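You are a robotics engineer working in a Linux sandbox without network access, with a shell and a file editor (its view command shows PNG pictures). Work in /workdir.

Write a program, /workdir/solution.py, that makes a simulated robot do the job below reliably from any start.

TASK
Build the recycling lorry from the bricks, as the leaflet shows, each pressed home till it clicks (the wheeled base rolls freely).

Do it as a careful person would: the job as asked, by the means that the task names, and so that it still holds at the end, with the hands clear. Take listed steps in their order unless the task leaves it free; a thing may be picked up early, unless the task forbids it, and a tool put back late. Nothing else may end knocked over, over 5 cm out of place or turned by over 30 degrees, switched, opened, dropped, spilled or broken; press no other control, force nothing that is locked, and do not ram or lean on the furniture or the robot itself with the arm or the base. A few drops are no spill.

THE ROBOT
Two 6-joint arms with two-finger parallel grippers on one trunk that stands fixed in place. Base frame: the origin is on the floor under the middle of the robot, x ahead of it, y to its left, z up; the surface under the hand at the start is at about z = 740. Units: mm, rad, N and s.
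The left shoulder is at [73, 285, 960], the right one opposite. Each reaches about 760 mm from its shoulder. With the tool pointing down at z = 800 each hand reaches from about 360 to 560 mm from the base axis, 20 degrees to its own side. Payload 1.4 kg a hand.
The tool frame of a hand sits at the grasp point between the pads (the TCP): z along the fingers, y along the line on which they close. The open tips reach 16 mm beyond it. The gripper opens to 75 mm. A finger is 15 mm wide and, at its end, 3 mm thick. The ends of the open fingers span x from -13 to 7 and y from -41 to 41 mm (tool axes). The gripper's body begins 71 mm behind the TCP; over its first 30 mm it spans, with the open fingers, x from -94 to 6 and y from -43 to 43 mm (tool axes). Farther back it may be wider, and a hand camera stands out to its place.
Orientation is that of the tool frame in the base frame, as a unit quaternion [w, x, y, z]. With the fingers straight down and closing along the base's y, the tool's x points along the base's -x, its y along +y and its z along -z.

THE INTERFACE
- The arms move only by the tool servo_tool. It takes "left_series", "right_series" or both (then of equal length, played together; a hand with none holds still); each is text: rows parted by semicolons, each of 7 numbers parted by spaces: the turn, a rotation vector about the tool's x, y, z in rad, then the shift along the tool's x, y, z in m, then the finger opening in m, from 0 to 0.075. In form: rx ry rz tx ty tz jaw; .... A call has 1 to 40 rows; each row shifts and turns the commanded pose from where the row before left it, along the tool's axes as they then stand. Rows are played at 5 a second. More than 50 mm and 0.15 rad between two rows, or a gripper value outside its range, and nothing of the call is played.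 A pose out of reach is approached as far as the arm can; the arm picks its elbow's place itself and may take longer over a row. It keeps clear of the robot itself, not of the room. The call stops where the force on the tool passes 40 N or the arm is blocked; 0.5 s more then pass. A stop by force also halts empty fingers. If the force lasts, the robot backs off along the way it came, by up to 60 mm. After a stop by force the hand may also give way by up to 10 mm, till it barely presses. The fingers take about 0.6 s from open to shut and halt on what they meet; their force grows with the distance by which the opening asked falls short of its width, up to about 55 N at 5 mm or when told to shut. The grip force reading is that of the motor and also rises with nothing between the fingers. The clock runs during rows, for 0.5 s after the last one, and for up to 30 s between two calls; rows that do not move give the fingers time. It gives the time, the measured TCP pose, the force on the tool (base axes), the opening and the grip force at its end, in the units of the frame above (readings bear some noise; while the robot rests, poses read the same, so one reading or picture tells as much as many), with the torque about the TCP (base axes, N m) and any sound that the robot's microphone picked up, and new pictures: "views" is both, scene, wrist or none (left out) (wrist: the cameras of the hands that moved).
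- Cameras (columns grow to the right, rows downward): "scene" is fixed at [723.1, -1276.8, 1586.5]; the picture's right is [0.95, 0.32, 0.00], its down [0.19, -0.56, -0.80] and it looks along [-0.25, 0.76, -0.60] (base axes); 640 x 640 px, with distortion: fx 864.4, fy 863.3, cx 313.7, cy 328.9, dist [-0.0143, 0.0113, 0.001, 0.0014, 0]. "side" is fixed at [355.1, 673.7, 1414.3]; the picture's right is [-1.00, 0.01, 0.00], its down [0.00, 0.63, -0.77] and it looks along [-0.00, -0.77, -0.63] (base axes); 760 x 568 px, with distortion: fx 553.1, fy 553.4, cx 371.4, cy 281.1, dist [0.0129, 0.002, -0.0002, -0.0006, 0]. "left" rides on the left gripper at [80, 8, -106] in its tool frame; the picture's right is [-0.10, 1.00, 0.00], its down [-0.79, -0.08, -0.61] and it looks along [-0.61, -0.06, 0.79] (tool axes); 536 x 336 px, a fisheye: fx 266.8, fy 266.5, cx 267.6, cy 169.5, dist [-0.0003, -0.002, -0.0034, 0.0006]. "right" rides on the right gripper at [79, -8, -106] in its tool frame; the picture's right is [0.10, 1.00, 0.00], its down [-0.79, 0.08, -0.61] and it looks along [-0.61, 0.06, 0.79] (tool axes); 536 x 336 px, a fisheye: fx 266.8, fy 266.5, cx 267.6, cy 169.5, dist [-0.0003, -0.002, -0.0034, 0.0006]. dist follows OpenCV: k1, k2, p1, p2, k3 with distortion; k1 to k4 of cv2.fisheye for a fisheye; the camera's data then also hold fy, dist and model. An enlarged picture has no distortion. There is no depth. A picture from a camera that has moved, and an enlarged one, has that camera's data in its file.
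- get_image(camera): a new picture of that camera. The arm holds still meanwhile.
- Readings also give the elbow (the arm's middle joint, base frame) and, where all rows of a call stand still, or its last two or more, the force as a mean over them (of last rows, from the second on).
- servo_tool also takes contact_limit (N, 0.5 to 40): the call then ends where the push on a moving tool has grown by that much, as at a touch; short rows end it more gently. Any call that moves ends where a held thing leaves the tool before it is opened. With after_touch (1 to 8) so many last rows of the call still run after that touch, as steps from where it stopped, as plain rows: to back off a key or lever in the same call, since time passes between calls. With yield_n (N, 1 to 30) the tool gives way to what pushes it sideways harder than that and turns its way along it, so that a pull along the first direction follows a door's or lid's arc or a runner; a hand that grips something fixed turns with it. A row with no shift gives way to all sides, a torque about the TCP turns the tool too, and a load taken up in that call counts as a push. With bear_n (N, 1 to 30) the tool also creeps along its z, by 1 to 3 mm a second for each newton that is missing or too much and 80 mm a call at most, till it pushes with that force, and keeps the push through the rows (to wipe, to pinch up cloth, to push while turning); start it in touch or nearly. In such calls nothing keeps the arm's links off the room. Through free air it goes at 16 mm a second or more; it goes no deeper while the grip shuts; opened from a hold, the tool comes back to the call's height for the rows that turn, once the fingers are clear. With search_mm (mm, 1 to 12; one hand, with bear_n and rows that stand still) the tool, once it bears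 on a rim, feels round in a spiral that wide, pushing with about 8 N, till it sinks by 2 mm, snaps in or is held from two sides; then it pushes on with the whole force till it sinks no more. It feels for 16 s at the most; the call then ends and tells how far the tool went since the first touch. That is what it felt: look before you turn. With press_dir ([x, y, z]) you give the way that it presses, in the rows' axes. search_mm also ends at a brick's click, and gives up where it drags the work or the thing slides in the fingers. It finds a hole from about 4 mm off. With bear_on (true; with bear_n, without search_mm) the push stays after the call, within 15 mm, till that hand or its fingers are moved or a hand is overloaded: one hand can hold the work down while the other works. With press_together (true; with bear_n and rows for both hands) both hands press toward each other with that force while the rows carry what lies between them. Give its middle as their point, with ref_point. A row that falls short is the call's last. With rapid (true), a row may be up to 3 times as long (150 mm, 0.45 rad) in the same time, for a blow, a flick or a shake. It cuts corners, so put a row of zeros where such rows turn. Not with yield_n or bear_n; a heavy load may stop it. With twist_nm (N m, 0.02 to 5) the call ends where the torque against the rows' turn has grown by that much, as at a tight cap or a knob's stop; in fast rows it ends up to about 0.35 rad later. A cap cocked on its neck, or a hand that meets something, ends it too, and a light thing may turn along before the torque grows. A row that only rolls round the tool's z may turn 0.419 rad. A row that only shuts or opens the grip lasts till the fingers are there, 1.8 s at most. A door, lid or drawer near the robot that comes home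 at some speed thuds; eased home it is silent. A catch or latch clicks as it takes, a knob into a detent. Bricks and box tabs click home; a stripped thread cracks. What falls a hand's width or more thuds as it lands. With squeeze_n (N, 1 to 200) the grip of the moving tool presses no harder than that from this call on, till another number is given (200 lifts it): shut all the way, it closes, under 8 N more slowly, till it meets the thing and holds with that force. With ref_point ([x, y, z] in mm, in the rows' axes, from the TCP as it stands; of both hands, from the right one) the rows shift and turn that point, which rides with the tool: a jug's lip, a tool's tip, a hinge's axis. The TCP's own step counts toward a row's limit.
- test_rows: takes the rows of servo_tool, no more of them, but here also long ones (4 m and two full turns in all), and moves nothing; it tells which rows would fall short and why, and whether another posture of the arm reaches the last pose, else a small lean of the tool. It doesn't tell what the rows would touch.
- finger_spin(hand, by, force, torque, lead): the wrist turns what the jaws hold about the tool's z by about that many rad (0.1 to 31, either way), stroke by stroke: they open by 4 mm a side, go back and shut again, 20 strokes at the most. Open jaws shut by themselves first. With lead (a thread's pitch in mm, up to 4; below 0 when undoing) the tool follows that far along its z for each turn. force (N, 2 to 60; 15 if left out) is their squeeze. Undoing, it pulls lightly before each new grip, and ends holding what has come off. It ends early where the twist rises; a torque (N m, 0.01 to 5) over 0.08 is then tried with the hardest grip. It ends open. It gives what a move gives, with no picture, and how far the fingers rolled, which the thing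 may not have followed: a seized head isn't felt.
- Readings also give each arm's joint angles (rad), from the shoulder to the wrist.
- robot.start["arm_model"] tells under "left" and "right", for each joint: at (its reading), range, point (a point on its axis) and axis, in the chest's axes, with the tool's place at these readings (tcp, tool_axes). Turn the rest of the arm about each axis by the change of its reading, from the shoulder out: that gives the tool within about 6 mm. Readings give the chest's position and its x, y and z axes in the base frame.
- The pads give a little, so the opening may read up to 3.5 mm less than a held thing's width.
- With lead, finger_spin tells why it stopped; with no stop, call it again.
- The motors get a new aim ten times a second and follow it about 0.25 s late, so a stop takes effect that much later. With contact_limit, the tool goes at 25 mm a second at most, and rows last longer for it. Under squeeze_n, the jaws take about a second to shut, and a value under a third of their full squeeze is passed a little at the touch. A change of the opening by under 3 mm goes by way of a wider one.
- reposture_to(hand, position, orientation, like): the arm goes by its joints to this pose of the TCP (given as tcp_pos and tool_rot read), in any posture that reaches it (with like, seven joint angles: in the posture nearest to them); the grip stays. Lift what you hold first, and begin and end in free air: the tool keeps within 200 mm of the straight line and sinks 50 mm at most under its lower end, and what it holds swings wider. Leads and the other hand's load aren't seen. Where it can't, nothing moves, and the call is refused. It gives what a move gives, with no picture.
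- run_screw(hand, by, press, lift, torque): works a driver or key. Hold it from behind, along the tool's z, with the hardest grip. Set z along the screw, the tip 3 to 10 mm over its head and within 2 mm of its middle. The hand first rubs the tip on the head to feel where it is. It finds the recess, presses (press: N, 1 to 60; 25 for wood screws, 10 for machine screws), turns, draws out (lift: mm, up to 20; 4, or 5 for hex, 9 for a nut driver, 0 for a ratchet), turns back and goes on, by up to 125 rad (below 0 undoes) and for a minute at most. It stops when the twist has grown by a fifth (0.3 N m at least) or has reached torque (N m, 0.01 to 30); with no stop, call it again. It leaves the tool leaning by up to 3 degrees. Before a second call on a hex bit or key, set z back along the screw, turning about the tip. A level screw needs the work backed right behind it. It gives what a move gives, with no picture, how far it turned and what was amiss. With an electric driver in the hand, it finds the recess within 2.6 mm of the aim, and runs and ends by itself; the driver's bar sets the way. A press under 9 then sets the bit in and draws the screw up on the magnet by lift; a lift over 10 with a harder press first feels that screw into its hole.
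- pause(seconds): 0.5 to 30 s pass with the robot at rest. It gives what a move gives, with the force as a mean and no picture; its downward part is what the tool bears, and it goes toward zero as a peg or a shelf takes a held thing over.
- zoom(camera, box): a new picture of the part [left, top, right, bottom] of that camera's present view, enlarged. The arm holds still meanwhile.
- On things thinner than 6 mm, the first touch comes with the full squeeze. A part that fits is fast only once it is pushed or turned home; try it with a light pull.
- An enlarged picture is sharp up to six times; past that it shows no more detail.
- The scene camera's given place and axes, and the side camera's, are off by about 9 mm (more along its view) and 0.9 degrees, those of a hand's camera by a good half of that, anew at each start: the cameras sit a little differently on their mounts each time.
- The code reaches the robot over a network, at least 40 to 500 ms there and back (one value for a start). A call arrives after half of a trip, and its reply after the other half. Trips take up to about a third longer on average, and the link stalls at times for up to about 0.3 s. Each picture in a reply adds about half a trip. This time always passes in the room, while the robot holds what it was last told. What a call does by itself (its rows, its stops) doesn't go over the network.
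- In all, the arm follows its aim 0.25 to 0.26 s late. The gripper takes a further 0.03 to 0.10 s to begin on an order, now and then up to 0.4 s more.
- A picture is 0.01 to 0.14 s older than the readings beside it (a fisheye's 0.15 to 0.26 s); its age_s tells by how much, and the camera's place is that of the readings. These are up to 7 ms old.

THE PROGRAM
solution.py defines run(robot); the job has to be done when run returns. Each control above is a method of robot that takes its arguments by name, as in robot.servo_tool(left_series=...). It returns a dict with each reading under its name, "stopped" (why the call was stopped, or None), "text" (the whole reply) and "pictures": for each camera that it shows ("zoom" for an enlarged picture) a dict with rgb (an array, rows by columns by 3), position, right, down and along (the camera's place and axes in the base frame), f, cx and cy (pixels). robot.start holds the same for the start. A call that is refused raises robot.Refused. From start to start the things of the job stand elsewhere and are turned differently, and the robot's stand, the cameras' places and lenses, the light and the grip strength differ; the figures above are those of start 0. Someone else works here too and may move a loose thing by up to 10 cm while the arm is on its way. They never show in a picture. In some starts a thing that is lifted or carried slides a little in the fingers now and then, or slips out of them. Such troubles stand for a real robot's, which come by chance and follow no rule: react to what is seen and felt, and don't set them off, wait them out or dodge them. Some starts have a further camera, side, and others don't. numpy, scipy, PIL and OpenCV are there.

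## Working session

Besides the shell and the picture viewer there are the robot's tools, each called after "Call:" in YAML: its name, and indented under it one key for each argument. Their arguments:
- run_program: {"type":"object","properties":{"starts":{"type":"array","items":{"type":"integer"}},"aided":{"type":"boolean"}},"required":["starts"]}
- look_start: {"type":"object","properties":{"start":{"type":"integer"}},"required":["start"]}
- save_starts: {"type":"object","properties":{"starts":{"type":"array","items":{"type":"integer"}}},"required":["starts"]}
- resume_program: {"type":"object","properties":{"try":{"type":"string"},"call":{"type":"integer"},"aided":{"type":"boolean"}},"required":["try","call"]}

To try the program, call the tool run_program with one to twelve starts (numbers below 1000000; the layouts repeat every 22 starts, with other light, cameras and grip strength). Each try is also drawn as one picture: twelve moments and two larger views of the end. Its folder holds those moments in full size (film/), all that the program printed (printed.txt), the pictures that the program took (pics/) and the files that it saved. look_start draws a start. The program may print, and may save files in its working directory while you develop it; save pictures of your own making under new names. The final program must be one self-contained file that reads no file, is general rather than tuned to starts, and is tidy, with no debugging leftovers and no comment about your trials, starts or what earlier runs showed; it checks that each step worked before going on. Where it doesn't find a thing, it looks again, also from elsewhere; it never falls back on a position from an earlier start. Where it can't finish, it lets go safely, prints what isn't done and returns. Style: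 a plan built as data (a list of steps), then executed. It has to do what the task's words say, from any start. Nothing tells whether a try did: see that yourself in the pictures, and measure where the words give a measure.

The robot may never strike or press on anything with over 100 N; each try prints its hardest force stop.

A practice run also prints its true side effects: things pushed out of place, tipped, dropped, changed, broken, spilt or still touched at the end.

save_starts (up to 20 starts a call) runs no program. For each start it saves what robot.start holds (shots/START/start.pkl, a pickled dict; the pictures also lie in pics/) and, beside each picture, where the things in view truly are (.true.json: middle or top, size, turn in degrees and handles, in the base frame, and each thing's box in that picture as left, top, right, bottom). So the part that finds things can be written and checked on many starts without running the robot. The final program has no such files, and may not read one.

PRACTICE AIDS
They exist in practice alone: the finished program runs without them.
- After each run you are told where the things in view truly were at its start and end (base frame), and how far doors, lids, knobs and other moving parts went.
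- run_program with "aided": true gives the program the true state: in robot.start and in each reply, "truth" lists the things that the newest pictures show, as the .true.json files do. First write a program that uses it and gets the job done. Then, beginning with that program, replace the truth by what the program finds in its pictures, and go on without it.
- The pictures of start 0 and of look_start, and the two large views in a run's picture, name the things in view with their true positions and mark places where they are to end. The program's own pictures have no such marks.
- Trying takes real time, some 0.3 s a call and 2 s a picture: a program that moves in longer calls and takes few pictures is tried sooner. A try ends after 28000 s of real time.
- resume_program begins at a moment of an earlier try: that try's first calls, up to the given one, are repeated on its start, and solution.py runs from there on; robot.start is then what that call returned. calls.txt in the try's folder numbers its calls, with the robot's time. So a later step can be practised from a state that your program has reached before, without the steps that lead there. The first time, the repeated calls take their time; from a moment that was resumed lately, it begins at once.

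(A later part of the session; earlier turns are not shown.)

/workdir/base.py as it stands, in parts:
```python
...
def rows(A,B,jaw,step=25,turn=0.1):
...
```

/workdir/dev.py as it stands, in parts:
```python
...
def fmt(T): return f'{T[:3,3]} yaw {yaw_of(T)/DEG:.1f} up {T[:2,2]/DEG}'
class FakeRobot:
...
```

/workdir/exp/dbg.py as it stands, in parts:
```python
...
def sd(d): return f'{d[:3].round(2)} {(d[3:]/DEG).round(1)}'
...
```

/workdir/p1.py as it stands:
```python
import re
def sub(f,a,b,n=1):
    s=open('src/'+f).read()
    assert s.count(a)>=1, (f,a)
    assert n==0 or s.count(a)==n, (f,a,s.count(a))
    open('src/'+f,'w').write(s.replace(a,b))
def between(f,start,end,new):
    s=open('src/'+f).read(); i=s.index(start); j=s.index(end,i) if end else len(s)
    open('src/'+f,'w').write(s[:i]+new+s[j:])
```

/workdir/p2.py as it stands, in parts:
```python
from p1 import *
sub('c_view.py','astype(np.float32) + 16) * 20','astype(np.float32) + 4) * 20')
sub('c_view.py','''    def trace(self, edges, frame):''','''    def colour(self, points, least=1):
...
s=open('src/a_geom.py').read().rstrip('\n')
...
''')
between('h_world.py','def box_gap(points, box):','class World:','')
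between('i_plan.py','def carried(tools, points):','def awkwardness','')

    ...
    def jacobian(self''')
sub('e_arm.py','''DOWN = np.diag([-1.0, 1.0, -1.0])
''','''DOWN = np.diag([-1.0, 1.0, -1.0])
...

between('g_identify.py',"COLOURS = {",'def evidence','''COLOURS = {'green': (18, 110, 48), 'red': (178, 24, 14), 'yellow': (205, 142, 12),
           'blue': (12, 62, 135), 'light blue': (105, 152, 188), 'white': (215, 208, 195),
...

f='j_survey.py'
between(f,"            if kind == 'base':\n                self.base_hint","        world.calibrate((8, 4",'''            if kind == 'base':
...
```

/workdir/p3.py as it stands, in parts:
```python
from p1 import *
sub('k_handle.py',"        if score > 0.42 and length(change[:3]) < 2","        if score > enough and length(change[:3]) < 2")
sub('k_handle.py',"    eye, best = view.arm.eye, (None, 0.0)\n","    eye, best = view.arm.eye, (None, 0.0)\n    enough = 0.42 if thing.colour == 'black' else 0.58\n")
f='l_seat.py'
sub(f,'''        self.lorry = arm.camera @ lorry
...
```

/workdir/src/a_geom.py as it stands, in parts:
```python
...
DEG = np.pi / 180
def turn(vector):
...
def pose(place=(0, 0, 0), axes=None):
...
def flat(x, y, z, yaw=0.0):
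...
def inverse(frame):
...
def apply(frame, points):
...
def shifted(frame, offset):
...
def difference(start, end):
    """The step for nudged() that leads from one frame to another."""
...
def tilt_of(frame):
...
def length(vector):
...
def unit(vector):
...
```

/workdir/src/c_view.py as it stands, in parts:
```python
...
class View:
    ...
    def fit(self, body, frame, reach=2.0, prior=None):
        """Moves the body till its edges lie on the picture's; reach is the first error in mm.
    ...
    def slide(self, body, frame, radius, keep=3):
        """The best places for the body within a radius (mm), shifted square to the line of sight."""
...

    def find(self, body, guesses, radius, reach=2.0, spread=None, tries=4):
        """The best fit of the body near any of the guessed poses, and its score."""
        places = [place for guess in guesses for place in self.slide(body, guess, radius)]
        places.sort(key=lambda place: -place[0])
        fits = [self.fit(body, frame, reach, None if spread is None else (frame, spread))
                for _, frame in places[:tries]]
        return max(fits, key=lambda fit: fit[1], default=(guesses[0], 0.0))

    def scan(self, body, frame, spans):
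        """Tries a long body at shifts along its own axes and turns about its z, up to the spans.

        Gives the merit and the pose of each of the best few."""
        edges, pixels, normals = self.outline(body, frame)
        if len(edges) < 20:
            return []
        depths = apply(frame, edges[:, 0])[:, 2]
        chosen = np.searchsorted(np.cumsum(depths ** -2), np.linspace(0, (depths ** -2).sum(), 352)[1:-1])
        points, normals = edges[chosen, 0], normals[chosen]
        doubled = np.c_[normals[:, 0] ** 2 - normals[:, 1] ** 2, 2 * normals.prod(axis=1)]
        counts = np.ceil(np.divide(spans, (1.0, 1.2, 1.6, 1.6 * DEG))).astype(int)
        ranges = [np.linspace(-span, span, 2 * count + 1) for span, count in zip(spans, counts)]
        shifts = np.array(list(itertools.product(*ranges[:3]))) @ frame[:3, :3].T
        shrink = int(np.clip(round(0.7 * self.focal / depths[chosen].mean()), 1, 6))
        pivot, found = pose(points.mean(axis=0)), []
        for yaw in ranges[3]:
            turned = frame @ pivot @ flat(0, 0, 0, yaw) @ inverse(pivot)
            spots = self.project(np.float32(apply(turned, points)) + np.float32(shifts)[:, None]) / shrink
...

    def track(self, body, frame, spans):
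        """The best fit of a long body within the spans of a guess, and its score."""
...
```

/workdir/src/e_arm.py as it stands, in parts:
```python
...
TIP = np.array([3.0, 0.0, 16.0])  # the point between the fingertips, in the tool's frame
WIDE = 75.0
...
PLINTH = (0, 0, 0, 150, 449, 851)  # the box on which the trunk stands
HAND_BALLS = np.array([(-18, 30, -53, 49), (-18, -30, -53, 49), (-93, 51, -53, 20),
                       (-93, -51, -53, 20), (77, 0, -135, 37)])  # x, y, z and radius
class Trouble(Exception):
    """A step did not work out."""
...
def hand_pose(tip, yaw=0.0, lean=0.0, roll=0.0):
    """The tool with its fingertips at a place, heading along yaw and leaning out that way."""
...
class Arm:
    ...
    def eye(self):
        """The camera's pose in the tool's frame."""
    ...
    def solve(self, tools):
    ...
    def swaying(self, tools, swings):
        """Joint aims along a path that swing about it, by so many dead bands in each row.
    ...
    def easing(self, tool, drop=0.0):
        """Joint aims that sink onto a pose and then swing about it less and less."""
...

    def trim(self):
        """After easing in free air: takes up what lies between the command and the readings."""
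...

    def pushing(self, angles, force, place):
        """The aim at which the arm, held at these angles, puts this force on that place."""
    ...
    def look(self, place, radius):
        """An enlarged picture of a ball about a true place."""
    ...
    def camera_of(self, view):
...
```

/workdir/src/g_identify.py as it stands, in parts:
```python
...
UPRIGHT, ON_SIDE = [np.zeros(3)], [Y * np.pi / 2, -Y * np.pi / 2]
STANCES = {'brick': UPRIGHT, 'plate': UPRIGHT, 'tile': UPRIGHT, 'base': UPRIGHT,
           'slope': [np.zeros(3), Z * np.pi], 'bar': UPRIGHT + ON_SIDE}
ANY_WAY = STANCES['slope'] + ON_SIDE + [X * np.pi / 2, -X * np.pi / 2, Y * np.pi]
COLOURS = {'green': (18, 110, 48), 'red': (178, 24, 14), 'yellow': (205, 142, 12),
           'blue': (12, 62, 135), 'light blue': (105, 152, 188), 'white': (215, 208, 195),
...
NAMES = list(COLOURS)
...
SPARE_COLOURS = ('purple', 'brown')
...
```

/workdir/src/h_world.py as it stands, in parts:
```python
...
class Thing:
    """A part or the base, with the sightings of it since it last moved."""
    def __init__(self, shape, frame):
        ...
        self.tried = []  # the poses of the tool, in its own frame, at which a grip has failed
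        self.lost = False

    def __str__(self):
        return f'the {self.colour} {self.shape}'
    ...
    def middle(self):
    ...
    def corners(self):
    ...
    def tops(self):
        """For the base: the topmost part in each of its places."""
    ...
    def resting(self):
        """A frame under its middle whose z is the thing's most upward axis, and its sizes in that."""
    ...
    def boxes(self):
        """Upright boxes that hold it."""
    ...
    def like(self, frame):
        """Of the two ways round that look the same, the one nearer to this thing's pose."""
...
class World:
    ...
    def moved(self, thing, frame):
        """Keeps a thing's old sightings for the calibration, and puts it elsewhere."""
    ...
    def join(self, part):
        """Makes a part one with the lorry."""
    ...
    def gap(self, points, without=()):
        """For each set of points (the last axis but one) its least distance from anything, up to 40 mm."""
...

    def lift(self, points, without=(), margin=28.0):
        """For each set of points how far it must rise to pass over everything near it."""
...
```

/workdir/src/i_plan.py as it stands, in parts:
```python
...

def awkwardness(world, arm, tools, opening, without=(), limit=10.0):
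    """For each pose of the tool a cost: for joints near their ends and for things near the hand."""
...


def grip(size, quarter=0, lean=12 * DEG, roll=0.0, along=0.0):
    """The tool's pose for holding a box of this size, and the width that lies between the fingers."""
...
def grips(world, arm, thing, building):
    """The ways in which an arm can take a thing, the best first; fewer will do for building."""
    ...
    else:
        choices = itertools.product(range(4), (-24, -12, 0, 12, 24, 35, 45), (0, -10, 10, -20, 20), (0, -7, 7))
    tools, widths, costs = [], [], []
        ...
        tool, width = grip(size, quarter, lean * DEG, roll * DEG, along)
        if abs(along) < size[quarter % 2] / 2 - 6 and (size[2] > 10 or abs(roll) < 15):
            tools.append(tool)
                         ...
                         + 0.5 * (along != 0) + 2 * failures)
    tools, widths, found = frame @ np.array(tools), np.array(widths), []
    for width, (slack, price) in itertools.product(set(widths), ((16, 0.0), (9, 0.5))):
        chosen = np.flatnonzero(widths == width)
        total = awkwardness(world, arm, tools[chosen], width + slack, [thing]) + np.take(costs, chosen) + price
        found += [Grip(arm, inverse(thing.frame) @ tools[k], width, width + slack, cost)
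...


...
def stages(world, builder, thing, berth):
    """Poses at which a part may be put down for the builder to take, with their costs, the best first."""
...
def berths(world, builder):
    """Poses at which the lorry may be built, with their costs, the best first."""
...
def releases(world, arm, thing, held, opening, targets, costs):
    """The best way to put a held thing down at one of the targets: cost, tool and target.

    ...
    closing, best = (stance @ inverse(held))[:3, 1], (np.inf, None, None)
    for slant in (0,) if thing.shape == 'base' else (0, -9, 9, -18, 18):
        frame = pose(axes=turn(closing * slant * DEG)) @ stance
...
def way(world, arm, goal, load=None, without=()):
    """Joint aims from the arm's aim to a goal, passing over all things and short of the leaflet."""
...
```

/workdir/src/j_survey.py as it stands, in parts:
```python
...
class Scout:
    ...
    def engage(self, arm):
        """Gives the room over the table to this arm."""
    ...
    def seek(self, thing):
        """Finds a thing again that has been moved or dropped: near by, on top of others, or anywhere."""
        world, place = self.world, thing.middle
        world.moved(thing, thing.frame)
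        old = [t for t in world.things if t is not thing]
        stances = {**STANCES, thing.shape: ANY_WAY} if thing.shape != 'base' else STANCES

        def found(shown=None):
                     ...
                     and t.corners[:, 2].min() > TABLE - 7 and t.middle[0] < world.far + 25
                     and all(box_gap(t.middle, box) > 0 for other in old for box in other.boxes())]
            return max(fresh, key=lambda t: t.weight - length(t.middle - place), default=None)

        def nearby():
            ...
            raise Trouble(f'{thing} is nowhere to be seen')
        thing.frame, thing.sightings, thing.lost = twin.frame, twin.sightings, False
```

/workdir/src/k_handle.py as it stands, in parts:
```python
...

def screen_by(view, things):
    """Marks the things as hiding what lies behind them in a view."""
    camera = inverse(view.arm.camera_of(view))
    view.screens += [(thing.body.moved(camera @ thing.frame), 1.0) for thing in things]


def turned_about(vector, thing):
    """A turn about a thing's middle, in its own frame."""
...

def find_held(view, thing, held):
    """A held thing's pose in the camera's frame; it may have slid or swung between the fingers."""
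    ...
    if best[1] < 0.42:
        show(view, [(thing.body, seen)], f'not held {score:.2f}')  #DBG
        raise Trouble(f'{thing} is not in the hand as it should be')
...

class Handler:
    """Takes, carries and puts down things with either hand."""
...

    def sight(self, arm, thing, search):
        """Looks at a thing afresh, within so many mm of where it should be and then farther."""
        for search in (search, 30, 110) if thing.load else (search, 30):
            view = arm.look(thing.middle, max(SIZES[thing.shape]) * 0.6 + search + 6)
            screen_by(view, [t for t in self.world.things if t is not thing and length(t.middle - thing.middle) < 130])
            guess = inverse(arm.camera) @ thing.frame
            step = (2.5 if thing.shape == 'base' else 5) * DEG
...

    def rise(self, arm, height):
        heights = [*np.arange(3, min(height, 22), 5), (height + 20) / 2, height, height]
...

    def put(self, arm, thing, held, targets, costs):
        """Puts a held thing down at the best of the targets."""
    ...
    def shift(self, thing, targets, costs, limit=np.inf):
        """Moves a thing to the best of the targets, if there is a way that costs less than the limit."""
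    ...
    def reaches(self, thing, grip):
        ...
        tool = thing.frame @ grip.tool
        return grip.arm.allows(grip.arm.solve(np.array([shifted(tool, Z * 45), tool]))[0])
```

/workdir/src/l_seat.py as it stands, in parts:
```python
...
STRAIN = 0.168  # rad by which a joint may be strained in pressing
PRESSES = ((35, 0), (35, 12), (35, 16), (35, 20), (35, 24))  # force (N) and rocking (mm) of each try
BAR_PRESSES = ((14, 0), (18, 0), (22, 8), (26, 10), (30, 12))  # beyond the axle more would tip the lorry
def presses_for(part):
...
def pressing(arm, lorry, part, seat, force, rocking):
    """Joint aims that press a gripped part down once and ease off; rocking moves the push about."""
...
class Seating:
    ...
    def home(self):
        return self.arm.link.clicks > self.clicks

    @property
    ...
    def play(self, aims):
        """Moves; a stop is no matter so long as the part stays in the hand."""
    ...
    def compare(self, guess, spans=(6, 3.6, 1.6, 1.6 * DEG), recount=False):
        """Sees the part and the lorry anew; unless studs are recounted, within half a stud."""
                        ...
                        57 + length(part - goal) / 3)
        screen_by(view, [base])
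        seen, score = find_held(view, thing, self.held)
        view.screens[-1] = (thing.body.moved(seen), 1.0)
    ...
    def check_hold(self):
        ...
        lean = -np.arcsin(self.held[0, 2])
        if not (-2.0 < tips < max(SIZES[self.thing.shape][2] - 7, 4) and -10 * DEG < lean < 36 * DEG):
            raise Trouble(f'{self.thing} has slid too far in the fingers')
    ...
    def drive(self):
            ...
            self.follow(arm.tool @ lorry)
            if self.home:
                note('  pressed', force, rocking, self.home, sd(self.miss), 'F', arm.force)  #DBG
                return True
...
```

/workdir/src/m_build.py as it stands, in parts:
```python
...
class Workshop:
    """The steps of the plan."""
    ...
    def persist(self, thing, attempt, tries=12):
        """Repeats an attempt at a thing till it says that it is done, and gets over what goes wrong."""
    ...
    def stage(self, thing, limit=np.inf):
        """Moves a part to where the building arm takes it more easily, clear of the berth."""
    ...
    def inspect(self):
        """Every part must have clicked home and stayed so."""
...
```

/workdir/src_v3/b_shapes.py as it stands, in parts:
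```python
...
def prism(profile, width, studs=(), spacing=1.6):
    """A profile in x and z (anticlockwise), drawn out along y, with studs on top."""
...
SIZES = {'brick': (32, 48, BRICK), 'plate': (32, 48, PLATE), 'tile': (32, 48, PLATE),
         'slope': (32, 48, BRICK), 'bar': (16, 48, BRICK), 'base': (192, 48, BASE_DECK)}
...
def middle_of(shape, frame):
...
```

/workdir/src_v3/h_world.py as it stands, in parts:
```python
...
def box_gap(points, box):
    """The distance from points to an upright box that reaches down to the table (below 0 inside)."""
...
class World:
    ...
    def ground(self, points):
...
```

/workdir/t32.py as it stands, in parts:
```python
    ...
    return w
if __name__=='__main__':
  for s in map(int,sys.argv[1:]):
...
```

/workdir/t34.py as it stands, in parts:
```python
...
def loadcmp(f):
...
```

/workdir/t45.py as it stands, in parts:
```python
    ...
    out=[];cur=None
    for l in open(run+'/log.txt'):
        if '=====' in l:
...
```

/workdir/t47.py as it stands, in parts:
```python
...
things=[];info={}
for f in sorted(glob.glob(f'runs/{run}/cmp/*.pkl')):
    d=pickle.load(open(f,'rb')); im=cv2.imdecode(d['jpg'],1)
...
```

View /workdir/v/a.png

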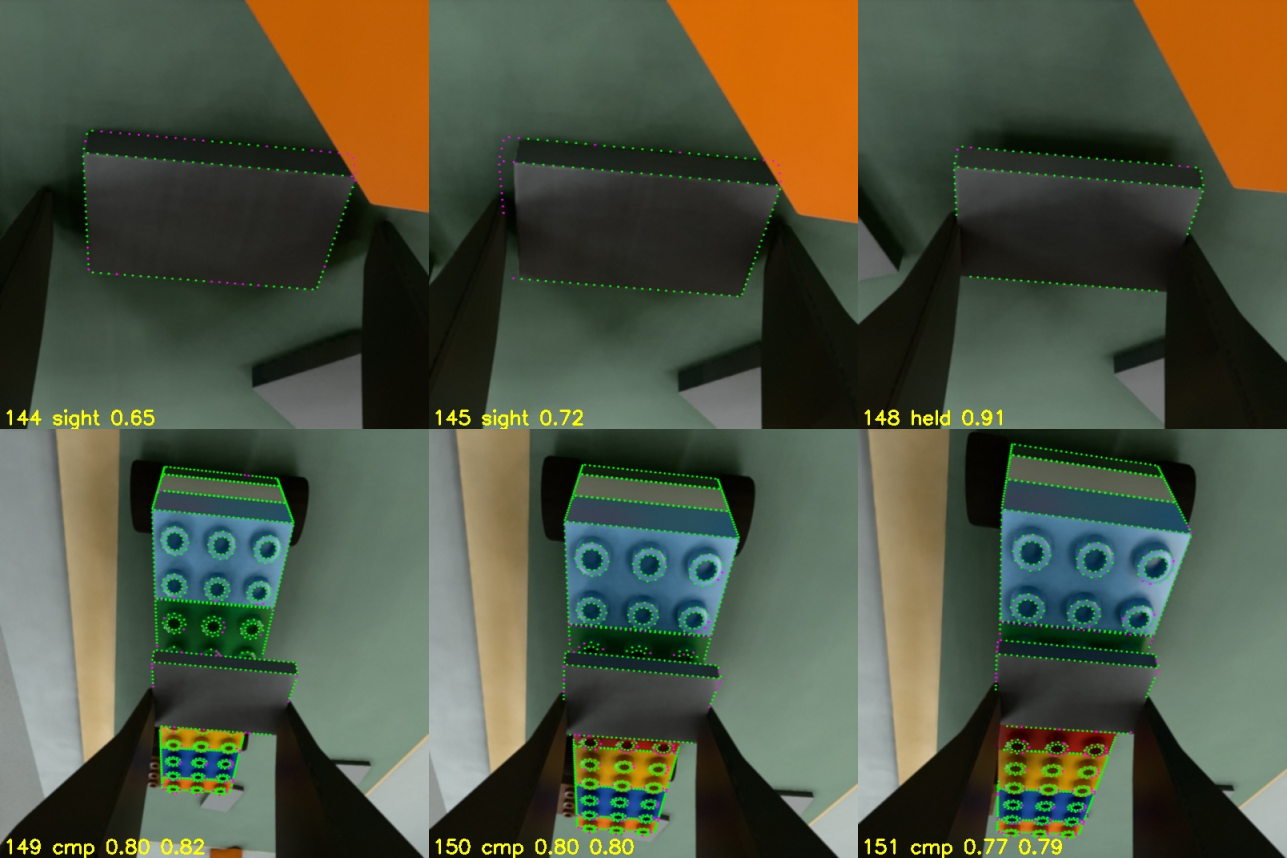

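```bash
cd /workdir; rm -rf src_v4; cp -r src src_v4; python3 - <<'E'
from p1 import *
between('c_view.py','    def find(self','    def scan(','''    def find(self, body, guesses, radius, reach=2.0, prior=None, tries=4):
        """The best fit of the body near any of the guessed poses, and its score."""
        places = [place for guess in guesses for place in self.slide(body, guess, radius)]
        places.sort(key=lambda place: -place[0])
        fits = [self.fit(body, frame, reach, prior) for _, frame in places[:tries]]
        return max(fits, key=lambda fit: fit[1], default=(guesses[0], 0.0))

''')
between('k_handle.py','def find_held','class Handler','''def squared(thing, held):
    """The nearest pose in the tool's frame in which a thing lies flat between the pads."""
    axis = held[:3, abs(held[1, :3]).argmax()]
    axes = turn(np.cross(axis * np.sign(axis[1]), Y)) @ held[:3, :3]
    return pose(middle_of(thing.shape, held) * [1, 0, 1], axes) @ pose(-Z * SIZES[thing.shape][2] / 2)


def find_held(view, thing, held, settled=True):
    """A held thing's pose in the camera's frame; it may have slid or swung between the fingers."""
    tool, body, closing = inverse(view.arm.eye), thing.body, abs(held[1, :3]) > 0.7
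    best = view.fit(body, tool @ held, 0.4, (tool @ held, [0.15] * 3 + [0.3 * DEG] * 3)) if settled else (None, 0.0)
    best = (*best, best[1] + 0.07)
    pads = (tool @ squared(thing, held), np.r_[np.where(closing, 0.5, 10), np.where(closing, 1, 0.7 * DEG)])
    enough = 0.42 if thing.colour == 'black' else 0.6
    for angles, search, handicap in (((0,), 4, 0.0), ((0, -7, 7), 8, 0.04), (range(-42, 43, 6), 18, 0.1)):
        guesses = [tool @ pose(TIP, turn(Y * angle * DEG)) @ pose(-TIP) @ squared(thing, held) for angle in angles]
        seen, score = view.find(body, guesses, search, 1.2 + 0.8 * (search > 4), pads, 1 + search // 4)
        if abs(difference(pads[0], seen)[:3] @ closing) < 4:
            best = max(best, (seen, score, score - handicap), key=lambda fit: fit[2])
        if best[1] > enough:
            break
    if best[2] < 0.42:
        show(view, [(thing.body, seen)], f'not held {score:.2f}')  #DBG
        raise Trouble(f'{thing} is not in the hand as it should be')
    return best[:2]


''')
E
cat > t48.py <<'E'
from dev import *
from t34 import loadcmp
import re
def show(*a): pass
shapes=sys.argv[1].split(','); rows=[]
for run in sorted(glob.glob('runs/025_*')):
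    log=open(run+'/log.txt').read(); pecks={int(n) for n in re.findall(r'\[(\d+)\]   peck',log)}
    if len(sys.argv)>2 and run[-3:] not in sys.argv[2]: continue
    last=-9
    for f in sorted(glob.glob(run+'/cmp/*.pkl')):
        n=int(f[-7:-4]); d=pickle.load(open(f,'rb'))
        if d['shape'] not in shapes: continue
        d,v,body=loadcmp(f)
        class A: eye=d['eye']
        v.arm=A; v.screens.append((body.moved(d['guess']),1.0))
        t=Thing(d['shape'],np.eye(4))
        if d['shape']=='brick' and d['seat'][0,3]==-80: t.misfits[NAMES.index('black')]=-9
        if n!=last+1: held=d['eye']@d['held']
        last=n
        try: seen,score=find_held(v,t,held)
        except Trouble: print(run,n,'not held'); continue
        def miss(s): return difference(d['lorry']@pose(d['seat'][:3,3]),s@pose(axes=d['seat'][:3,:3].T))
        ch=difference(held,d['eye']@seen); old=difference(d['held'],d['seen']); held=d['eye']@seen
        sq=difference(squared(t,held),held)
        rows.append((n in pecks,*miss(seen),*miss(d['seen']),*ch,*old,*sq,score,d['score']))
        if len(sys.argv)>2 and n<int(sys.argv[3]): print(n,'peck' if n in pecks else '    ',round(score,2),round(d['score'],2),sd(ch),'| miss',sd(miss(seen)),'old',miss(d['seen'])[:3].round(1))
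r=np.array(rows); p=r[r[:,0]==1]
print(len(r),'change new',np.percentile(length(r[:,13:16]),[50,75,90,99]),'old',np.percentile(length(r[:,19:22]),[50,75,90,99]))
print('peck z new',np.percentile(p[:,3],[2,10,25,50,75,90,98]),'old',np.percentile(p[:,9],[2,10,25,50,75,90,98]))
print('pad dev',r[:,25:31].std(axis=0)*[1,1,1,57,57,57],'score',r[:,-2:].mean(axis=0))
E
python3 t48.py tile 120 182 | sed 's/  */ /g; s/\[ /[/g; s/ \]/]/g'
```

```text
149 0.75 0.8 [-0.06 0.04 0.] [-0. -0.2 0.] | miss [2.7 -2.94 35.77] [-1.4 -1. -0.2] old [1.8 -3.2 34.9]
150 0.77 0.8 [0.02 0. -0.01] [0. 0. -0.] | miss [-0. -0.49 14.] [0. -0.5 -0.5] old [0.5 -0.2 14.6]
151 peck 0.73 0.77 [-0.05 0.01 0.04] [-0. -0.1 -0.] | miss [-2.4 -0.59 5.18] [-3.3 -0.2 2.5] old [-1. 0.3 6.7]
163 0.8 0.85 [-0.06 0.02 0.01] [0. -0.2 0.] | miss [2.24 -2.27 37.35] [-1.6 -1.1 0.1] old [1.4 -2.4 36.6]
164 0.76 0.75 [0.03 0.04 -0.03] [0. -0. 0.] | miss [-0.74 -0.57 13.86] [-0.9 -0.5 0.4] old [0.4 0.4 15.1]
165 peck 0.79 0.84 [-0.06 0.01 0.05] [-0. -0.1 -0.] | miss [-2.14 -1.67 6.34] [-6.5 0.1 5.4] old [-1. -0.4 7.6]
166 peck 0.77 0.81 [0. 0. -0.02] [0. -0.1 -0.] | miss [-1.67 -2.99 5.59] [-4.2 0.3 3.1] old [0.5 -1.3 7.8]
173 0.79 0.83 [-0.06 -0.01 0.02] [-0. -0.2 -0.] | miss [-0.08 -5.48 37.43] [-1.2 -0.6 -0.6] old [-0.9 -5.7 36.6]
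174 0.76 0.8 [-0.01 0.01 0.] [0. -0. 0.] | miss [0.2 -2.43 14.53] [-0.5 -0.6 -0.4] old [0.7 -1.8 15.1]
175 peck 0.77 0.8 [0.01 0.01 -0.] [-0. 0. -0.] | miss [-1.17 -0.04 5.09] [-3.9 -0.2 3.1] old [-0.9 0.6 5.6]
176 peck 0.76 0.8 [-0. 0.01 0.02] [-0. 0. -0.] | miss [-0.84 -1.96 5.3] [-3.9 -0.6 3.1] old [-0.1 -1.1 6.2]
177 peck 0.77 0.79 [0.02 0.01 -0.] [-0. -0. -0.] | miss [0.35 -1.16 5.56] [-5.3 -0.3 4.3] old [1. -0.3 6.3]
178 peck 0.77 0.79 [0.01 0.01 0.01] [-0. -0. -0.] | miss [0.56 -0.62 5.73] [-5.6 -0.1 4.7] old [1.2 0.2 6.5]
179 peck 0.76 0.82 [0.02 0.01 -0.01] [-0. -0. -0.] | miss [-0.49 -1.6 5.56] [-4.9 -0.3 4.1] old [-0.1 -1. 6.2]
180 peck 0.72 0.75 [0.02 0.01 0.01] [0. -0. 0.] | miss [0.96 -0.05 4.17] [-4.1 -0.3 3.6] old [1.7 0.9 5.]
181 peck 0.78 0.84 [0.01 0.03 0.01] [-0. -0.1 -0.] | miss [-0.43 -4.21 6.32] [-6.5 0.1 2.1] old [0.8 -3.2 7.6]
41 change new [0.04 0.06 0.08 0.81] old [1.27 1.63 2.1 2.93]
peck z new [3.83 4.32 4.62 5.18 5.59 5.99 6.33] old [5.27 5.68 5.96 6.19 6.53 7.56 7.73]
pad dev [0. 0.08 0. 0.18 0. 0.17] score [0.76 0.8]
```

```bash
cd /workdir; (for s in tile plate,bar,slope; do python3 t48.py $s; done > /tmp/a.txt &) ; python3 t48.py brick; sleep 5; cat /tmp/a.txt
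```

```text
494 change new [0.05 0.07 0.1  1.53] old [0.18 0.38 0.76 1.98]
peck z new [2.56 2.94 3.21 3.89 4.15 4.35 4.77] old [2.84 3.12 3.43 4.13 4.49 4.74 5.13]
pad dev [0.   0.14 0.   0.3  0.   0.29] score [0.74 0.75]
172 change new [0.03 0.05 0.1  1.29] old [0.24 0.66 1.41 2.35]
peck z new [2.88 3.14 3.69 4.33 5.43 6.29 7.56] old [2.94 3.22 3.93 4.69 6.21 6.91 7.59]
pad dev [0.   0.16 0.   0.64 0.   0.5 ] score [0.83 0.84]
93 change new [0.03 0.05 0.07 0.23] old [0.23 0.54 0.89 1.53]
peck z new [2.   3.08 3.59 3.91 4.17 4.49 5.04] old [2.17 2.92 3.27 3.76 4.32 4.68 5.16]
pad dev [0.   0.1  0.   0.43 0.   0.24] score [0.74 0.74]
```

```bash
cd /workdir; cat >> t48.py <<'E'
far=p[(abs(p[:,2])>1.1)&(abs(p[:,2])<4)&(abs(p[:,4:6]).max(axis=1)<1.3*DEG)]
print('resting',len(far),'new',far[:,3].mean().round(2),far[:,3].std().round(2),'old',far[:,9].mean().round(2),far[:,9].std().round(2))
E
(for s in tile plate,bar,slope; do python3 t48.py $s | tail -1; done > /tmp/a.txt &) ; python3 t48.py brick | tail -1; sleep 5; cat /tmp/a.txt
```

```text
resting 35 new 4.12 0.28 old 4.34 0.24
resting 12 new 4.91 1.19 old 5.11 1.46
resting 8 new 4.07 0.37 old 4.14 0.42
```

```bash
cd /workdir; python3 - <<'E'
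from p1 import *
sub('k_handle.py',"[0.15] * 3 + [0.3 * DEG] * 3","[0.2] * 3 + [0.3 * DEG] * 3")
sub('k_handle.py',"np.where(closing, 0.5, 10), np.where(closing, 1, 0.7 * DEG)","np.where(closing, 0.3, 10), np.where(closing, 1, 0.5 * DEG)")
sub('k_handle.py','''def screen_by(view, things):
    """Marks the things as hiding what lies behind them in a view."""
    camera = inverse(view.arm.camera_of(view))
    view.screens += [(thing.body.moved(camera @ thing.frame), 1.0) for thing in things]


''','''HOVER = 45.0  # how far above its grip the hand stops to look


''')
sub('k_handle.py','''    def sight(self, arm, thing, search):
        """Looks at a thing afresh, within so many mm of where it should be and then farther."""
        for search in (search, 30, 110) if thing.load else (search, 30):
            view = arm.look(thing.middle, max(SIZES[thing.shape]) * 0.6 + search + 6)
            screen_by(view, [t for t in self.world.things if t is not thing and length(t.middle - thing.middle) < 130])
''','''    def view(self, arm, thing, margin):
        """A picture of a thing, in which what stands before it is marked."""
        view, camera = arm.look(thing.middle, max(SIZES[thing.shape]) * 0.6 + margin), arm.camera
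        ray = np.linspace(thing.middle, camera[:3, 3], 20)
        view.screens += [(other.body.moved(inverse(camera) @ other.frame), 1.0) for other in self.world.things
                         if other is not thing and box_gap(ray, other.boxes()[0]).min() < 100]
        view.screens.append((PLINTH_BODY.moved(inverse(camera)), 1.0))
        return view

    def sight(self, arm, thing, search):
        """Looks at a thing afresh, within so many mm of where it should be and then farther."""
        for search in (search, 30, 110) if thing.load else (search, 30):
            view = self.view(arm, thing, search + 6)
''')
between('k_handle.py','    def rise(self','    def put(self','''    def watch(self, arm, thing):
        """Corrects the pose of a thing that lies between the fingers, if enough of it shows."""
        view, guess = self.view(arm, thing, 11), inverse(arm.camera) @ thing.frame
        if thing.shape == 'base':
            seen, score = view.track(thing.body, guess, (6, 6, 2, 2 * DEG))
        else:
            up = abs(thing.frame[2, :3]) > 0.7
            seen, score = view.find(thing.body, [guess], 5, 1.5,
                                    (guess, np.r_[np.where(up, 0.6, 4), np.where(up, 2, 0.5) * DEG]), 3)
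        show(view, [(thing.body, seen)], f'watch {score:.2f}'); note('  watch', round(score, 2), sd(difference(guess, seen)))  #DBG
        if score > 0.52 and abs((arm.camera @ seen - thing.frame)[2, 3]) < 3:
            thing.frame = arm.camera @ seen

    def rise(self, arm, height):
        heights = [*np.arange(3, min(height, 22), 5), (height + 20) / 2, height, height]
        swings = 1.0 * (np.array(heights) < 21)
        arm.play(arm.swaying([shifted(arm.aimed, Z * z) for z in heights], swings))

    def descend(self, thing, grip):
        """Lowers the open fingers on both sides of a thing; beside a thin one they touch the ground."""
        arm, size = grip.arm, thing.resting()[1]
        thin, offset, opening = size[2] < 10, np.zeros(3), grip.opening
        touching = thin and tilt_of(thing.frame) < 4 * DEG
        for height in (HOVER, 9, 9, 9):
            tool = shifted(thing.frame @ grip.tool, -offset)
            aims = [arm.solve(shifted(tool, Z * height))[0]] * 2 * (height < HOVER)
            arm.play(aims + (arm.landing if touching else arm.easing)(tool, height), opening)
            self.watch(arm, thing)
            miss = apply(arm.tool, TIP) - apply(thing.frame @ grip.tool, TIP)
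            note('  at grip', miss, 'force', arm.force)  #DBG
            if length(miss[:2]) < 2.5 and -2 < miss[2] < (3.0 if touching else 1.6 if thin else 2.2):
                return
            if thin and miss[2] > 1.5 and length(miss[:2]) < 3:
                opening = grip.width + 6
            offset = np.clip(offset + 0.6 * miss * [1, 1, not touching], [-6, -6, -3], [6, 6, 3])
        if abs(miss @ arm.tool[:3, 0]) > 7 or miss[2] > (4.0 if thin else 6.0):
            raise Trouble('the fingers did not get down beside the part')

    def take(self, thing, grip):
        """Takes a thing up; gives its pose in the tool's frame."""
        arm, hover = grip.arm, shifted(thing.frame @ grip.tool, Z * HOVER)
        self.scout.engage(arm)
        thing.tried.append(grip.tool)
        arm.play(way(self.world, arm, hover), grip.opening)
        for _ in range(4):
            if arm.trims < 2:
                arm.play(arm.easing(hover))
                arm.trim()
        if not self.world.hidden(thing, arm.camera[:3, 3]):
            change = self.sight(arm, thing, 14)
            if length(change[:3]) > 16 or length(change[3:]) > 0.15:
                thing.tried = thing.tried[:-1]
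                raise Trouble('the grip has to be planned anew')
            thing.tried = thing.tried or [grip.tool]
        self.descend(thing, grip)
        held = squared(thing, inverse(arm.tool) @ thing.frame)
        self.taken = (thing, inverse(arm.tool) @ thing.frame, arm.tool)
        arm.play([arm.aim], 0)
        if not grip.width - 5 < arm.opening < grip.width + 5:
            raise Trouble('the fingers did not close on the part')
        self.rise(arm, 25)
        view = arm.look(middle_of(thing.shape, arm.tool @ held), max(SIZES[thing.shape]) * 0.6 + 14)
        seen, score = find_held(view, thing, held, False)
        show(view, [(thing.body, seen)], f'held {score:.2f}'); note('  held', round(score, 2), sd(difference(held, arm.eye @ seen)), 'opening', arm.opening)  #DBG
        return arm.eye @ seen

''')
sub('k_handle.py',"shifted(tool, Z * 45), tool]","shifted(tool, Z * HOVER), tool]")
sub('k_handle.py',"HOVER = 45.0  # how far above its grip the hand stops to look\n\n\n","")
sub('i_plan.py',"def awkwardness(","HOVER = 45.0  # how far above its grip the hand stops to look\n\n\ndef awkwardness(")
sub('e_arm.py',"HAND_BALLS = ","PLINTH_BODY = prism([(-150, 0), (150, 0), (150, 851), (-150, 851)], 898, spacing=500)\nHAND_BALLS = ")
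sub('e_arm.py','''    def trim(self):''','''    def landing(self, tool, drop):
        """Joint aims that sink, swinging less and less, till the fingertips bear on what is at a pose."""
        heights = np.r_[np.arange(drop - 8, 9, -8), np.linspace(7, 3, 20)]
        swings = np.minimum(np.linspace(0.07 * len(heights), 0, len(heights)), 1.4)
        aims = self.swaying([shifted(tool, Z * z) for z in heights], swings)
        return aims + [self.pushing(self.solve(tool)[0], -Z * 3.5, apply(tool, TIP))] * 2

    def trim(self):''')
sub('h_world.py','''    def lift(self, points''','''    def hidden(self, thing, eyes):
        """For places of a camera: whether the plinth or another thing hides the top of this one."""
        top = np.r_[thing.middle[:2], thing.corners[:, 2].max()]
        rays = np.linspace(top, eyes, 24, axis=-2)
        return np.minimum(self.gap(rays, [thing]), box_gap(rays, PLINTH).min(axis=-1)) < 0

    def lift(self, points''')
sub('i_plan.py',"(-24, -12, 0, 12, 24, 35, 45), (0, -10, 10, -20, 20), (0, -7, 7))","(-35, -24, -12, 0, 12, 24, 35, 45, 54, 63), (0, -10, 10, -18, 18), (0, -7, 7))")
sub('i_plan.py',"(size[2] > 10 or abs(roll) < 15):","(width + 8) * np.sin(abs(roll) * DEG) < size[2] - 5:")
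sub('i_plan.py','''    tools, widths, found = frame @ np.array(tools), np.array(widths), []
''','''    tools, widths, found = frame @ np.array(tools), np.array(widths), []
    eyes = (tools @ arm.eye)[:, :3, 3]
    costs = costs + 3.0 * world.hidden(thing, eyes + Z * HOVER) + 0.7 * world.hidden(thing, eyes)
''')
sub('i_plan.py',"(0, -9, 9, -18, 18):","(0, -9, 9, -18, 18, -26, 26):")
sub('l_seat.py',"        screen_by(view, [base])\n","        view.screens.append((base.body.moved(inverse(arm.camera) @ base.frame), 1.0))\n")
# seek
sub('j_survey.py','''        world, place = self.world, thing.middle
        world.moved(thing, thing.frame)
        old = [t for t in world.things if t is not thing]
        stances = {**STANCES, thing.shape: ANY_WAY} if thing.shape != 'base' else STANCES
''','''        world, place, tried = self.world, thing.middle, thing.tried
        world.moved(thing, thing.frame)
        old = [t for t in world.things if t is not thing]
        fitted = [Thing(t.shape, other.frame @ t.seat) for other in old for t in other.load if str(t) == str(thing)]
        twins = fitted + [t for t in old if str(t) == str(thing)]
        stances = {**STANCES, thing.shape: FALLEN.get(thing.shape, ANY_WAY)}
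''')
sub('j_survey.py','''for box in other.boxes())]
            return max(fresh''','''for box in other.boxes())
                     and all(length(t.middle - twin.middle) > 24 for twin in twins)]
            return max(fresh''')
sub('j_survey.py','''        thing.frame, thing.sightings, thing.lost = twin.frame, twin.sightings, False
''','''        thing.tried = tried if length(twin.middle - place) < 10 else []
        thing.frame, thing.sightings, thing.lost = thing.like(twin.frame), [], False
''')
sub('g_identify.py',"COLOURS = {","FALLEN = {'base': UPRIGHT, 'tile': UPRIGHT + ON_SIDE}  # those that are not sought any way up\nCOLOURS = {")
# seating
sub('l_seat.py',"PRESSES = ((35, 0), (35, 12), (35, 16), (35, 20), (35, 24))","PRESSES = ((35, 0), (35, 11), (35, 15))")
sub('l_seat.py','''        return self.arm.link.clicks > self.clicks
''','''        """Whether it has clicked; while a part before it has not, the click may have been that one's."""
        clicks = self.arm.link.clicks
        return clicks > len(self.base.load) or (clicks > self.clicks and self.miss[2] < 2)
''')
sub('l_seat.py',"max(SIZES[self.thing.shape][2] - 7, 4)","max(SIZES[self.thing.shape][2] - 7, 5)")
between('l_seat.py','''            if self.home:
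                note('  pressed\'''','''        return self.engaged''','''            if arm.link.clicks <= len(self.base.load):
                self.compare(self.lorry, (3, 1.2, 2.4, 0))
            note('  pressed', force, rocking, self.home, sd(self.miss), 'F', arm.force)  #DBG
            if self.home or (rocking and self.miss[2] < 1.5):
                break
            if self.miss[2] > 3.0 and (rocking or length(self.miss[:2]) > 1.0):
                self.engaged = False
                break
''')
sub('l_seat.py','''def presses_for(part):
    return BAR_PRESSES if part.shape == 'bar' else PRESSES


''','''def bearable(arm, angles, force, spot):
    """As much of a downward force as the joints can give."""
    return min(force, STRAIN / abs(arm.pushing(angles, -Z, spot) - angles).max())


''')
sub('l_seat.py',"    force = min(force, STRAIN / abs(arm.pushing(arm.angles, -Z, spot) - arm.angles).max())\n","    force = bearable(arm, arm.angles, force, spot)\n")
sub('l_seat.py',"in presses_for(self.thing):","in BAR_PRESSES if self.thing.shape == 'bar' else PRESSES:")
sub('l_seat.py',"def pressing(arm, lorry, part, seat","def pressing(arm, lorry, part, seat")
sub('l_seat.py',"\n\ndef bearable","\nPUSHES, BAR_PUSHES = (23, 29, 35), (13, 17, 21)  # forces (N) for the bare fingertips\n\n\ndef bearable")
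between('m_build.py','    def hover(self','    def inspect(self','''    def hover(self, part, opening):
        """Brings the fingertips over a part on the lorry; gives their pose on its top, in the lorry's frame."""
        arm, base = self.arm, self.world.base
        top = part.seat[:3, 3] + [{'slope': 5, 'bar': -3}.get(part.shape, 0), 0, SIZES[part.shape][2]]
        tool = min((flat(*top, yaw) @ hand_pose([3.4, 0, 0.9], 0, 15 * DEG) for yaw in (0, np.pi)),
                   key=lambda tool: -min(arm.solve(base.frame @ tool)[1], 0.25) + 0.01 * tool[0, 0] * top[0] / 80)
        self.scout.engage(arm)
        arm.play(way(self.world, arm, shifted(base.frame @ tool, Z * 30)), opening)
        self.hands.sight(arm, base, 14)
        return tool

    def sits(self, part, height):
        """Whether a part that has been let go is seen over its studs, lower than this; if not, it is loose."""
        self.hover(part, WIDE)
        seat, part.seat = part.seat, None
        self.world.moved(part, self.world.base.frame @ seat)
        miss = self.hands.sight(self.arm, part, 5)
        note('  sits', sd(miss))  #DBG
        if length(miss[:2]) < 2.5 and miss[2] < height:
            part.seat = seat
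        return part.seat is not None

    def push_home(self, part, clicks):
        """Pushes on a part with the fingertips, harder each time, till so many clicks have been heard."""
        arm, base = self.arm, self.world.base
        for force in BAR_PUSHES if part.shape == 'bar' else PUSHES:
            tool = self.hover(part, 13)
            arm.play(arm.easing(shifted(base.frame @ tool, Z * 6), 24))
            self.hands.sight(arm, base, 6)
            angles, spot = arm.solve(base.frame @ tool)[0], apply(base.frame @ tool, [6.5, 0, 16])
            force = bearable(arm, angles, force, spot)
            note('  tip', apply(inverse(base.frame @ part.seat) @ arm.tool, [6.5, 0, 16]))  #DBG
            arm.play([arm.pushing(angles, -Z * force * share, spot)
                      for share in (0, 0.3, 0.6, 0.85, 1, 1, 1, 1, 0.6, 0.3, 0, 0)])
            self.hands.rise(arm, 30)
            note('  thumbed', part, round(force), self.link.clicks, clicks)  #DBG
            if self.link.clicks >= clicks:
                break
        self.hands.sight(arm, base, 14)
        return self.link.clicks >= clicks

    def verify(self, part):
        """A part that was let go without a click is pushed home, if it is on its studs."""
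        clicks = len(self.world.base.load) + 1 - self.unheard
        if self.sits(part, 5.5) and ((self.push_home(part, clicks) and not self.unheard) or self.sits(part, 2.0)):
            self.world.join(part)

    def secure(self):
        """If a click is missing, or a part has popped loose, the topmost parts are pushed again."""
        base = self.world.base
        clicks = len(base.load) - self.unheard
        for part in sorted(base.tops(), key=lambda part: abs(part.seat - base.load[-1].seat)[0, 3]):
            with contextlib.suppress(Trouble):
                self.persist(base, lambda: self.link.clicks >= clicks or self.push_home(part, clicks) or True, 3)
        self.unheard = max(len(base.load) - self.link.clicks, 0)

''')
sub('m_build.py',"+ 6 * askew\n","+ 6 * askew + 2 * thing.mishaps\n")
sub('m_build.py','''        held = self.hands.take(thing, option)
''','''        held = self.hands.take(thing, option)
        thing.mishaps += 1
''')
sub('m_build.py','''        return self.hands.shift(thing, *stages(self.world, self.arm, thing, self.berth), limit)
''','''        thing.mishaps = 0
        return self.hands.shift(thing, *stages(self.world, self.arm, thing, self.berth), limit)
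''')
sub('h_world.py',"        self.lost = False\n\n    def __str__","        self.mishaps = 0  # how often it has been taken to the lorry in vain from where it lies\n        self.lost = False\n\n    def __str__")
E
cat > t49.py <<'E'
from dev import *
import re
def world_of(run):
    n=int(re.findall(r'start(\d+)',run)[0]); st=pickle.load(open(f'shots/{n%22}/start.pkl','rb'))
    w=Workshop(FakeRobot(st)); W=w.world
    for l in open(f'runs/{run}/log.txt'):
        if 'lacking' in l and 'mat [' in l: W.mat=tuple(float(v) for v in l.split('mat [')[1].split(']')[0].split())
        m=re.match(r'\[\d+\] thing (.*) (\w+) \d+ \d+ \[(.*?)\] yaw (\S+) up \[(.*?)\]',l)
        if m:
            up=np.array([float(v) for v in m[5].split()])*DEG; z=np.r_[up,np.sqrt(max(1-up@up,0))]
            if m[2]=='bar' and z[2]<.5: continue
            x=np.array([np.cos(float(m[4])*DEG),np.sin(float(m[4])*DEG),0]); x[2]=-(x@z)/z[2]; x=unit(x)
            t=Thing(m[2],pose([float(v) for v in m[3].split()],np.c_[x,np.cross(z,x),z])); t.misfits[NAMES.index(m[1])]=-9; t.weight=1; W.things.append(t)
    W.near,W.far=W.mat[0]-W.mat[3]-5,W.mat[0]+W.mat[3]+5
    w.arm=min(W.arms,key=lambda arm: length(arm.chain.foot - W.base.middle)); w.berth=berths(W,w.arm)[0][0]
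    return w
def plan(w,t):
    res=[]
    w.hands.reaches=lambda *a: True
    w.hands.take=lambda thing,o: res.append(o) or inverse(o.tool)
    w.hands.put=lambda arm,thing,held,tg,c: res.append(releases(w.world,arm,thing,held,res[0].width+10,tg,c)[0])
    w.stage(t); return res
if __name__=='__main__':
  def note(*a): pass
  for run in sys.argv[1:]:
    w=world_of(run); print(run,w.arm.side,np.round(w.world.mat,2))
    for t in w.world.things:
        if t.shape=='base' or t.colour in SPARE_COLOURS: continue
        g=grips(w.world,w.arm,t,True); d=g[0].cost if g else np.inf
        if d<3.5 and not(SIZES[t.shape][2]<10 and abs(t.frame[2,1])>.07): continue
        r=plan(w,t)
        if not r: print('  NONE',t,fmt(t.frame),round(d,1)); continue
        o=r[0]; T=t.frame@o.tool
        if o.cost>1.5 or r[1]>4: print('  ',t,t.frame[:3,3].round(),round(tilt_of(t.frame)/DEG),'direct',round(d,1),o.arm.side,'grip',round(o.cost,1),'put',round(r[1],1),'w',o.width,o.opening,'lean/roll',(np.arcsin([o.tool[2,0],o.tool[2,1]])/DEG).round())
E
(python3 t49.py 025_start110 025_start123 025_start131 025_start128 025_start124 > /tmp/a.txt 2>&1 &); python3 t49.py 025_start111 025_start113 025_start116 025_start119 025_start120; sleep 10; cat /tmp/a.txt
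```

```text
025_start111 right [ 535.5 -200.5    0.   130.   394.   749. ]
[0]  shift with left 0.4 0.7 width 48.0 64.0 tool z [-0.57  0.   -0.82]
[0]  shift with left 0.4 0.9 width 32.0 48.0 tool z [-0.   -0.57 -0.82]
[0]  shift with left 0.0 0.1 width 48.0 64.0 tool z [ 0.21  0.   -0.98]
[0]  shift with left 0.0 0.2 width 48.0 64.0 tool z [-0.21  0.   -0.98]
[0]  shift with right 3.8 4.0 width 32.0 48.0 tool z [-0.12 -0.71 -0.7 ]
   the white brick [661. -39. 749.] 0 direct inf right grip 3.8 put 0.0 w 32.0 48.0 lean/roll [-44. -10.]
[0]  shift with left 0.0 0.4 width 48.0 64.0 tool z [-0.21  0.   -0.98]
[0]  shift with right 0.9 1.4 width 32.0 48.0 tool z [-0.   -0.71 -0.71]
025_start113 right [ 548.68 -201.17   -0.01  131.34  394.13  749.  ]
[0]  shift with left 0.0 0.3 width 48.0 64.0 tool z [ 0.21  0.   -0.98]
[0]  shift with left 0.0 0.3 width 48.0 64.0 tool z [ 0.21  0.   -0.98]
[0]  shift with left 0.5 1.0 width 32.0 48.0 tool z [-0.   -0.57 -0.82]
[0]  shift with left 1.8 1.9 width 48.0 64.0 tool z [ 0.57  0.   -0.82]
   the black brick [647. 114. 749.] 0 direct inf left grip 1.8 put 0.1 w 48.0 64.0 lean/roll [-35.  -0.]
[0]  shift with left 0.0 0.4 width 48.0 64.0 tool z [ 0.21 -0.   -0.98]
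[0]  shift with left 1.1 1.4 width 48.0 64.0 tool z [ 0.71 -0.   -0.71]
[0]  shift with left 5.0 5.4 width 32.0 48.0 tool z [-0.22 -0.71 -0.67]
   the white brick [667.  -7. 749.] 0 direct inf left grip 5.0 put 0.1 w 32.0 48.0 lean/roll [-42. -18.]
[0]  shift with right 0.9 1.1 width 48.0 64.0 tool z [ 0.71 -0.   -0.71]
[0]  shift with left 0.0 0.3 width 48.0 64.0 tool z [ 0.21 -0.   -0.98]
[0]  shift with right 0.4 0.8 width 32.0 48.0 tool z [-0.   -0.57 -0.82]
025_start116 right [ 493.78 -202.5     0.01  134.01  392.8   749.  ]
[0]  shift with left 0.0 0.4 width 48.0 64.0 tool z [ 0.21 -0.   -0.98]
[0]  shift with left 0.0 0.1 width 48.0 64.0 tool z [ 0.21 -0.   -0.98]
[0]  shift with left 0.0 0.1 width 48.0 64.0 tool z [-0.21  0.   -0.98]
[0]  shift with left 0.4 0.8 width 48.0 64.0 tool z [ 0.57  0.   -0.82]
[0]  shift with right 0.1 0.3 width 32.0 48.0 tool z [-0.   -0.41 -0.91]
025_start119 right [ 535.5 -202.5    0.   134.   392.   749. ]
[0]  shift with left 0.0 0.4 width 32.0 48.0 tool z [-0.   -0.21 -0.98]
[0]  shift with right 0.0 0.4 width 32.0 48.0 tool z [-0.    0.21 -0.98]
[0]  shift with left 0.0 0.5 width 32.0 48.0 tool z [-0.   -0.21 -0.98]
[0]  shift with left 0.7 1.1 width 48.0 64.0 tool z [-0.57  0.   -0.82]
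[0]  shift with left 0.0 0.5 width 48.0 64.0 tool z [-0.21  0.   -0.98]
[0]  shift with left 2.0 2.7 width 48.0 64.0 tool z [-0.71  0.   -0.71]
   the grey tile [622. -26. 749.] 0 direct inf left grip 2.0 put 0.3 w 48.0 64.0 lean/roll [-45.   0.]
[0]  shift with right 0.5 0.6 width 32.0 48.0 tool z [-0.   -0.41 -0.91]
[0]  shift with left 0.1 0.8 width 48.0 64.0 tool z [ 0.41 -0.   -0.91]
[0]  shift with right 0.0 0.4 width 48.0 64.0 tool z [ 0.21  0.   -0.98]
025_start120 right [ 503.37 -196.52    0.01  133.41  395.09  749.  ]
[0]  shift with right 0.9 1.1 width 48.0 64.0 tool z [ 0.71 -0.   -0.71]
[0]  shift with left 0.1 1.2 width 32.0 48.0 tool z [-0.   -0.41 -0.91]
[0]  shift with left 0.0 0.4 width 32.0 48.0 tool z [-0.   -0.21 -0.98]
[0]  shift with left 0.1 1.1 width 32.0 48.0 tool z [ 0.  0. -1.]
[0]  shift with right 0.4 0.5 width 48.0 64.0 tool z [-0.57  0.   -0.82]
  NONE the grey tile [637.7 -65.5 750.9] yaw 168.2 up [24.8  0.4] inf
```

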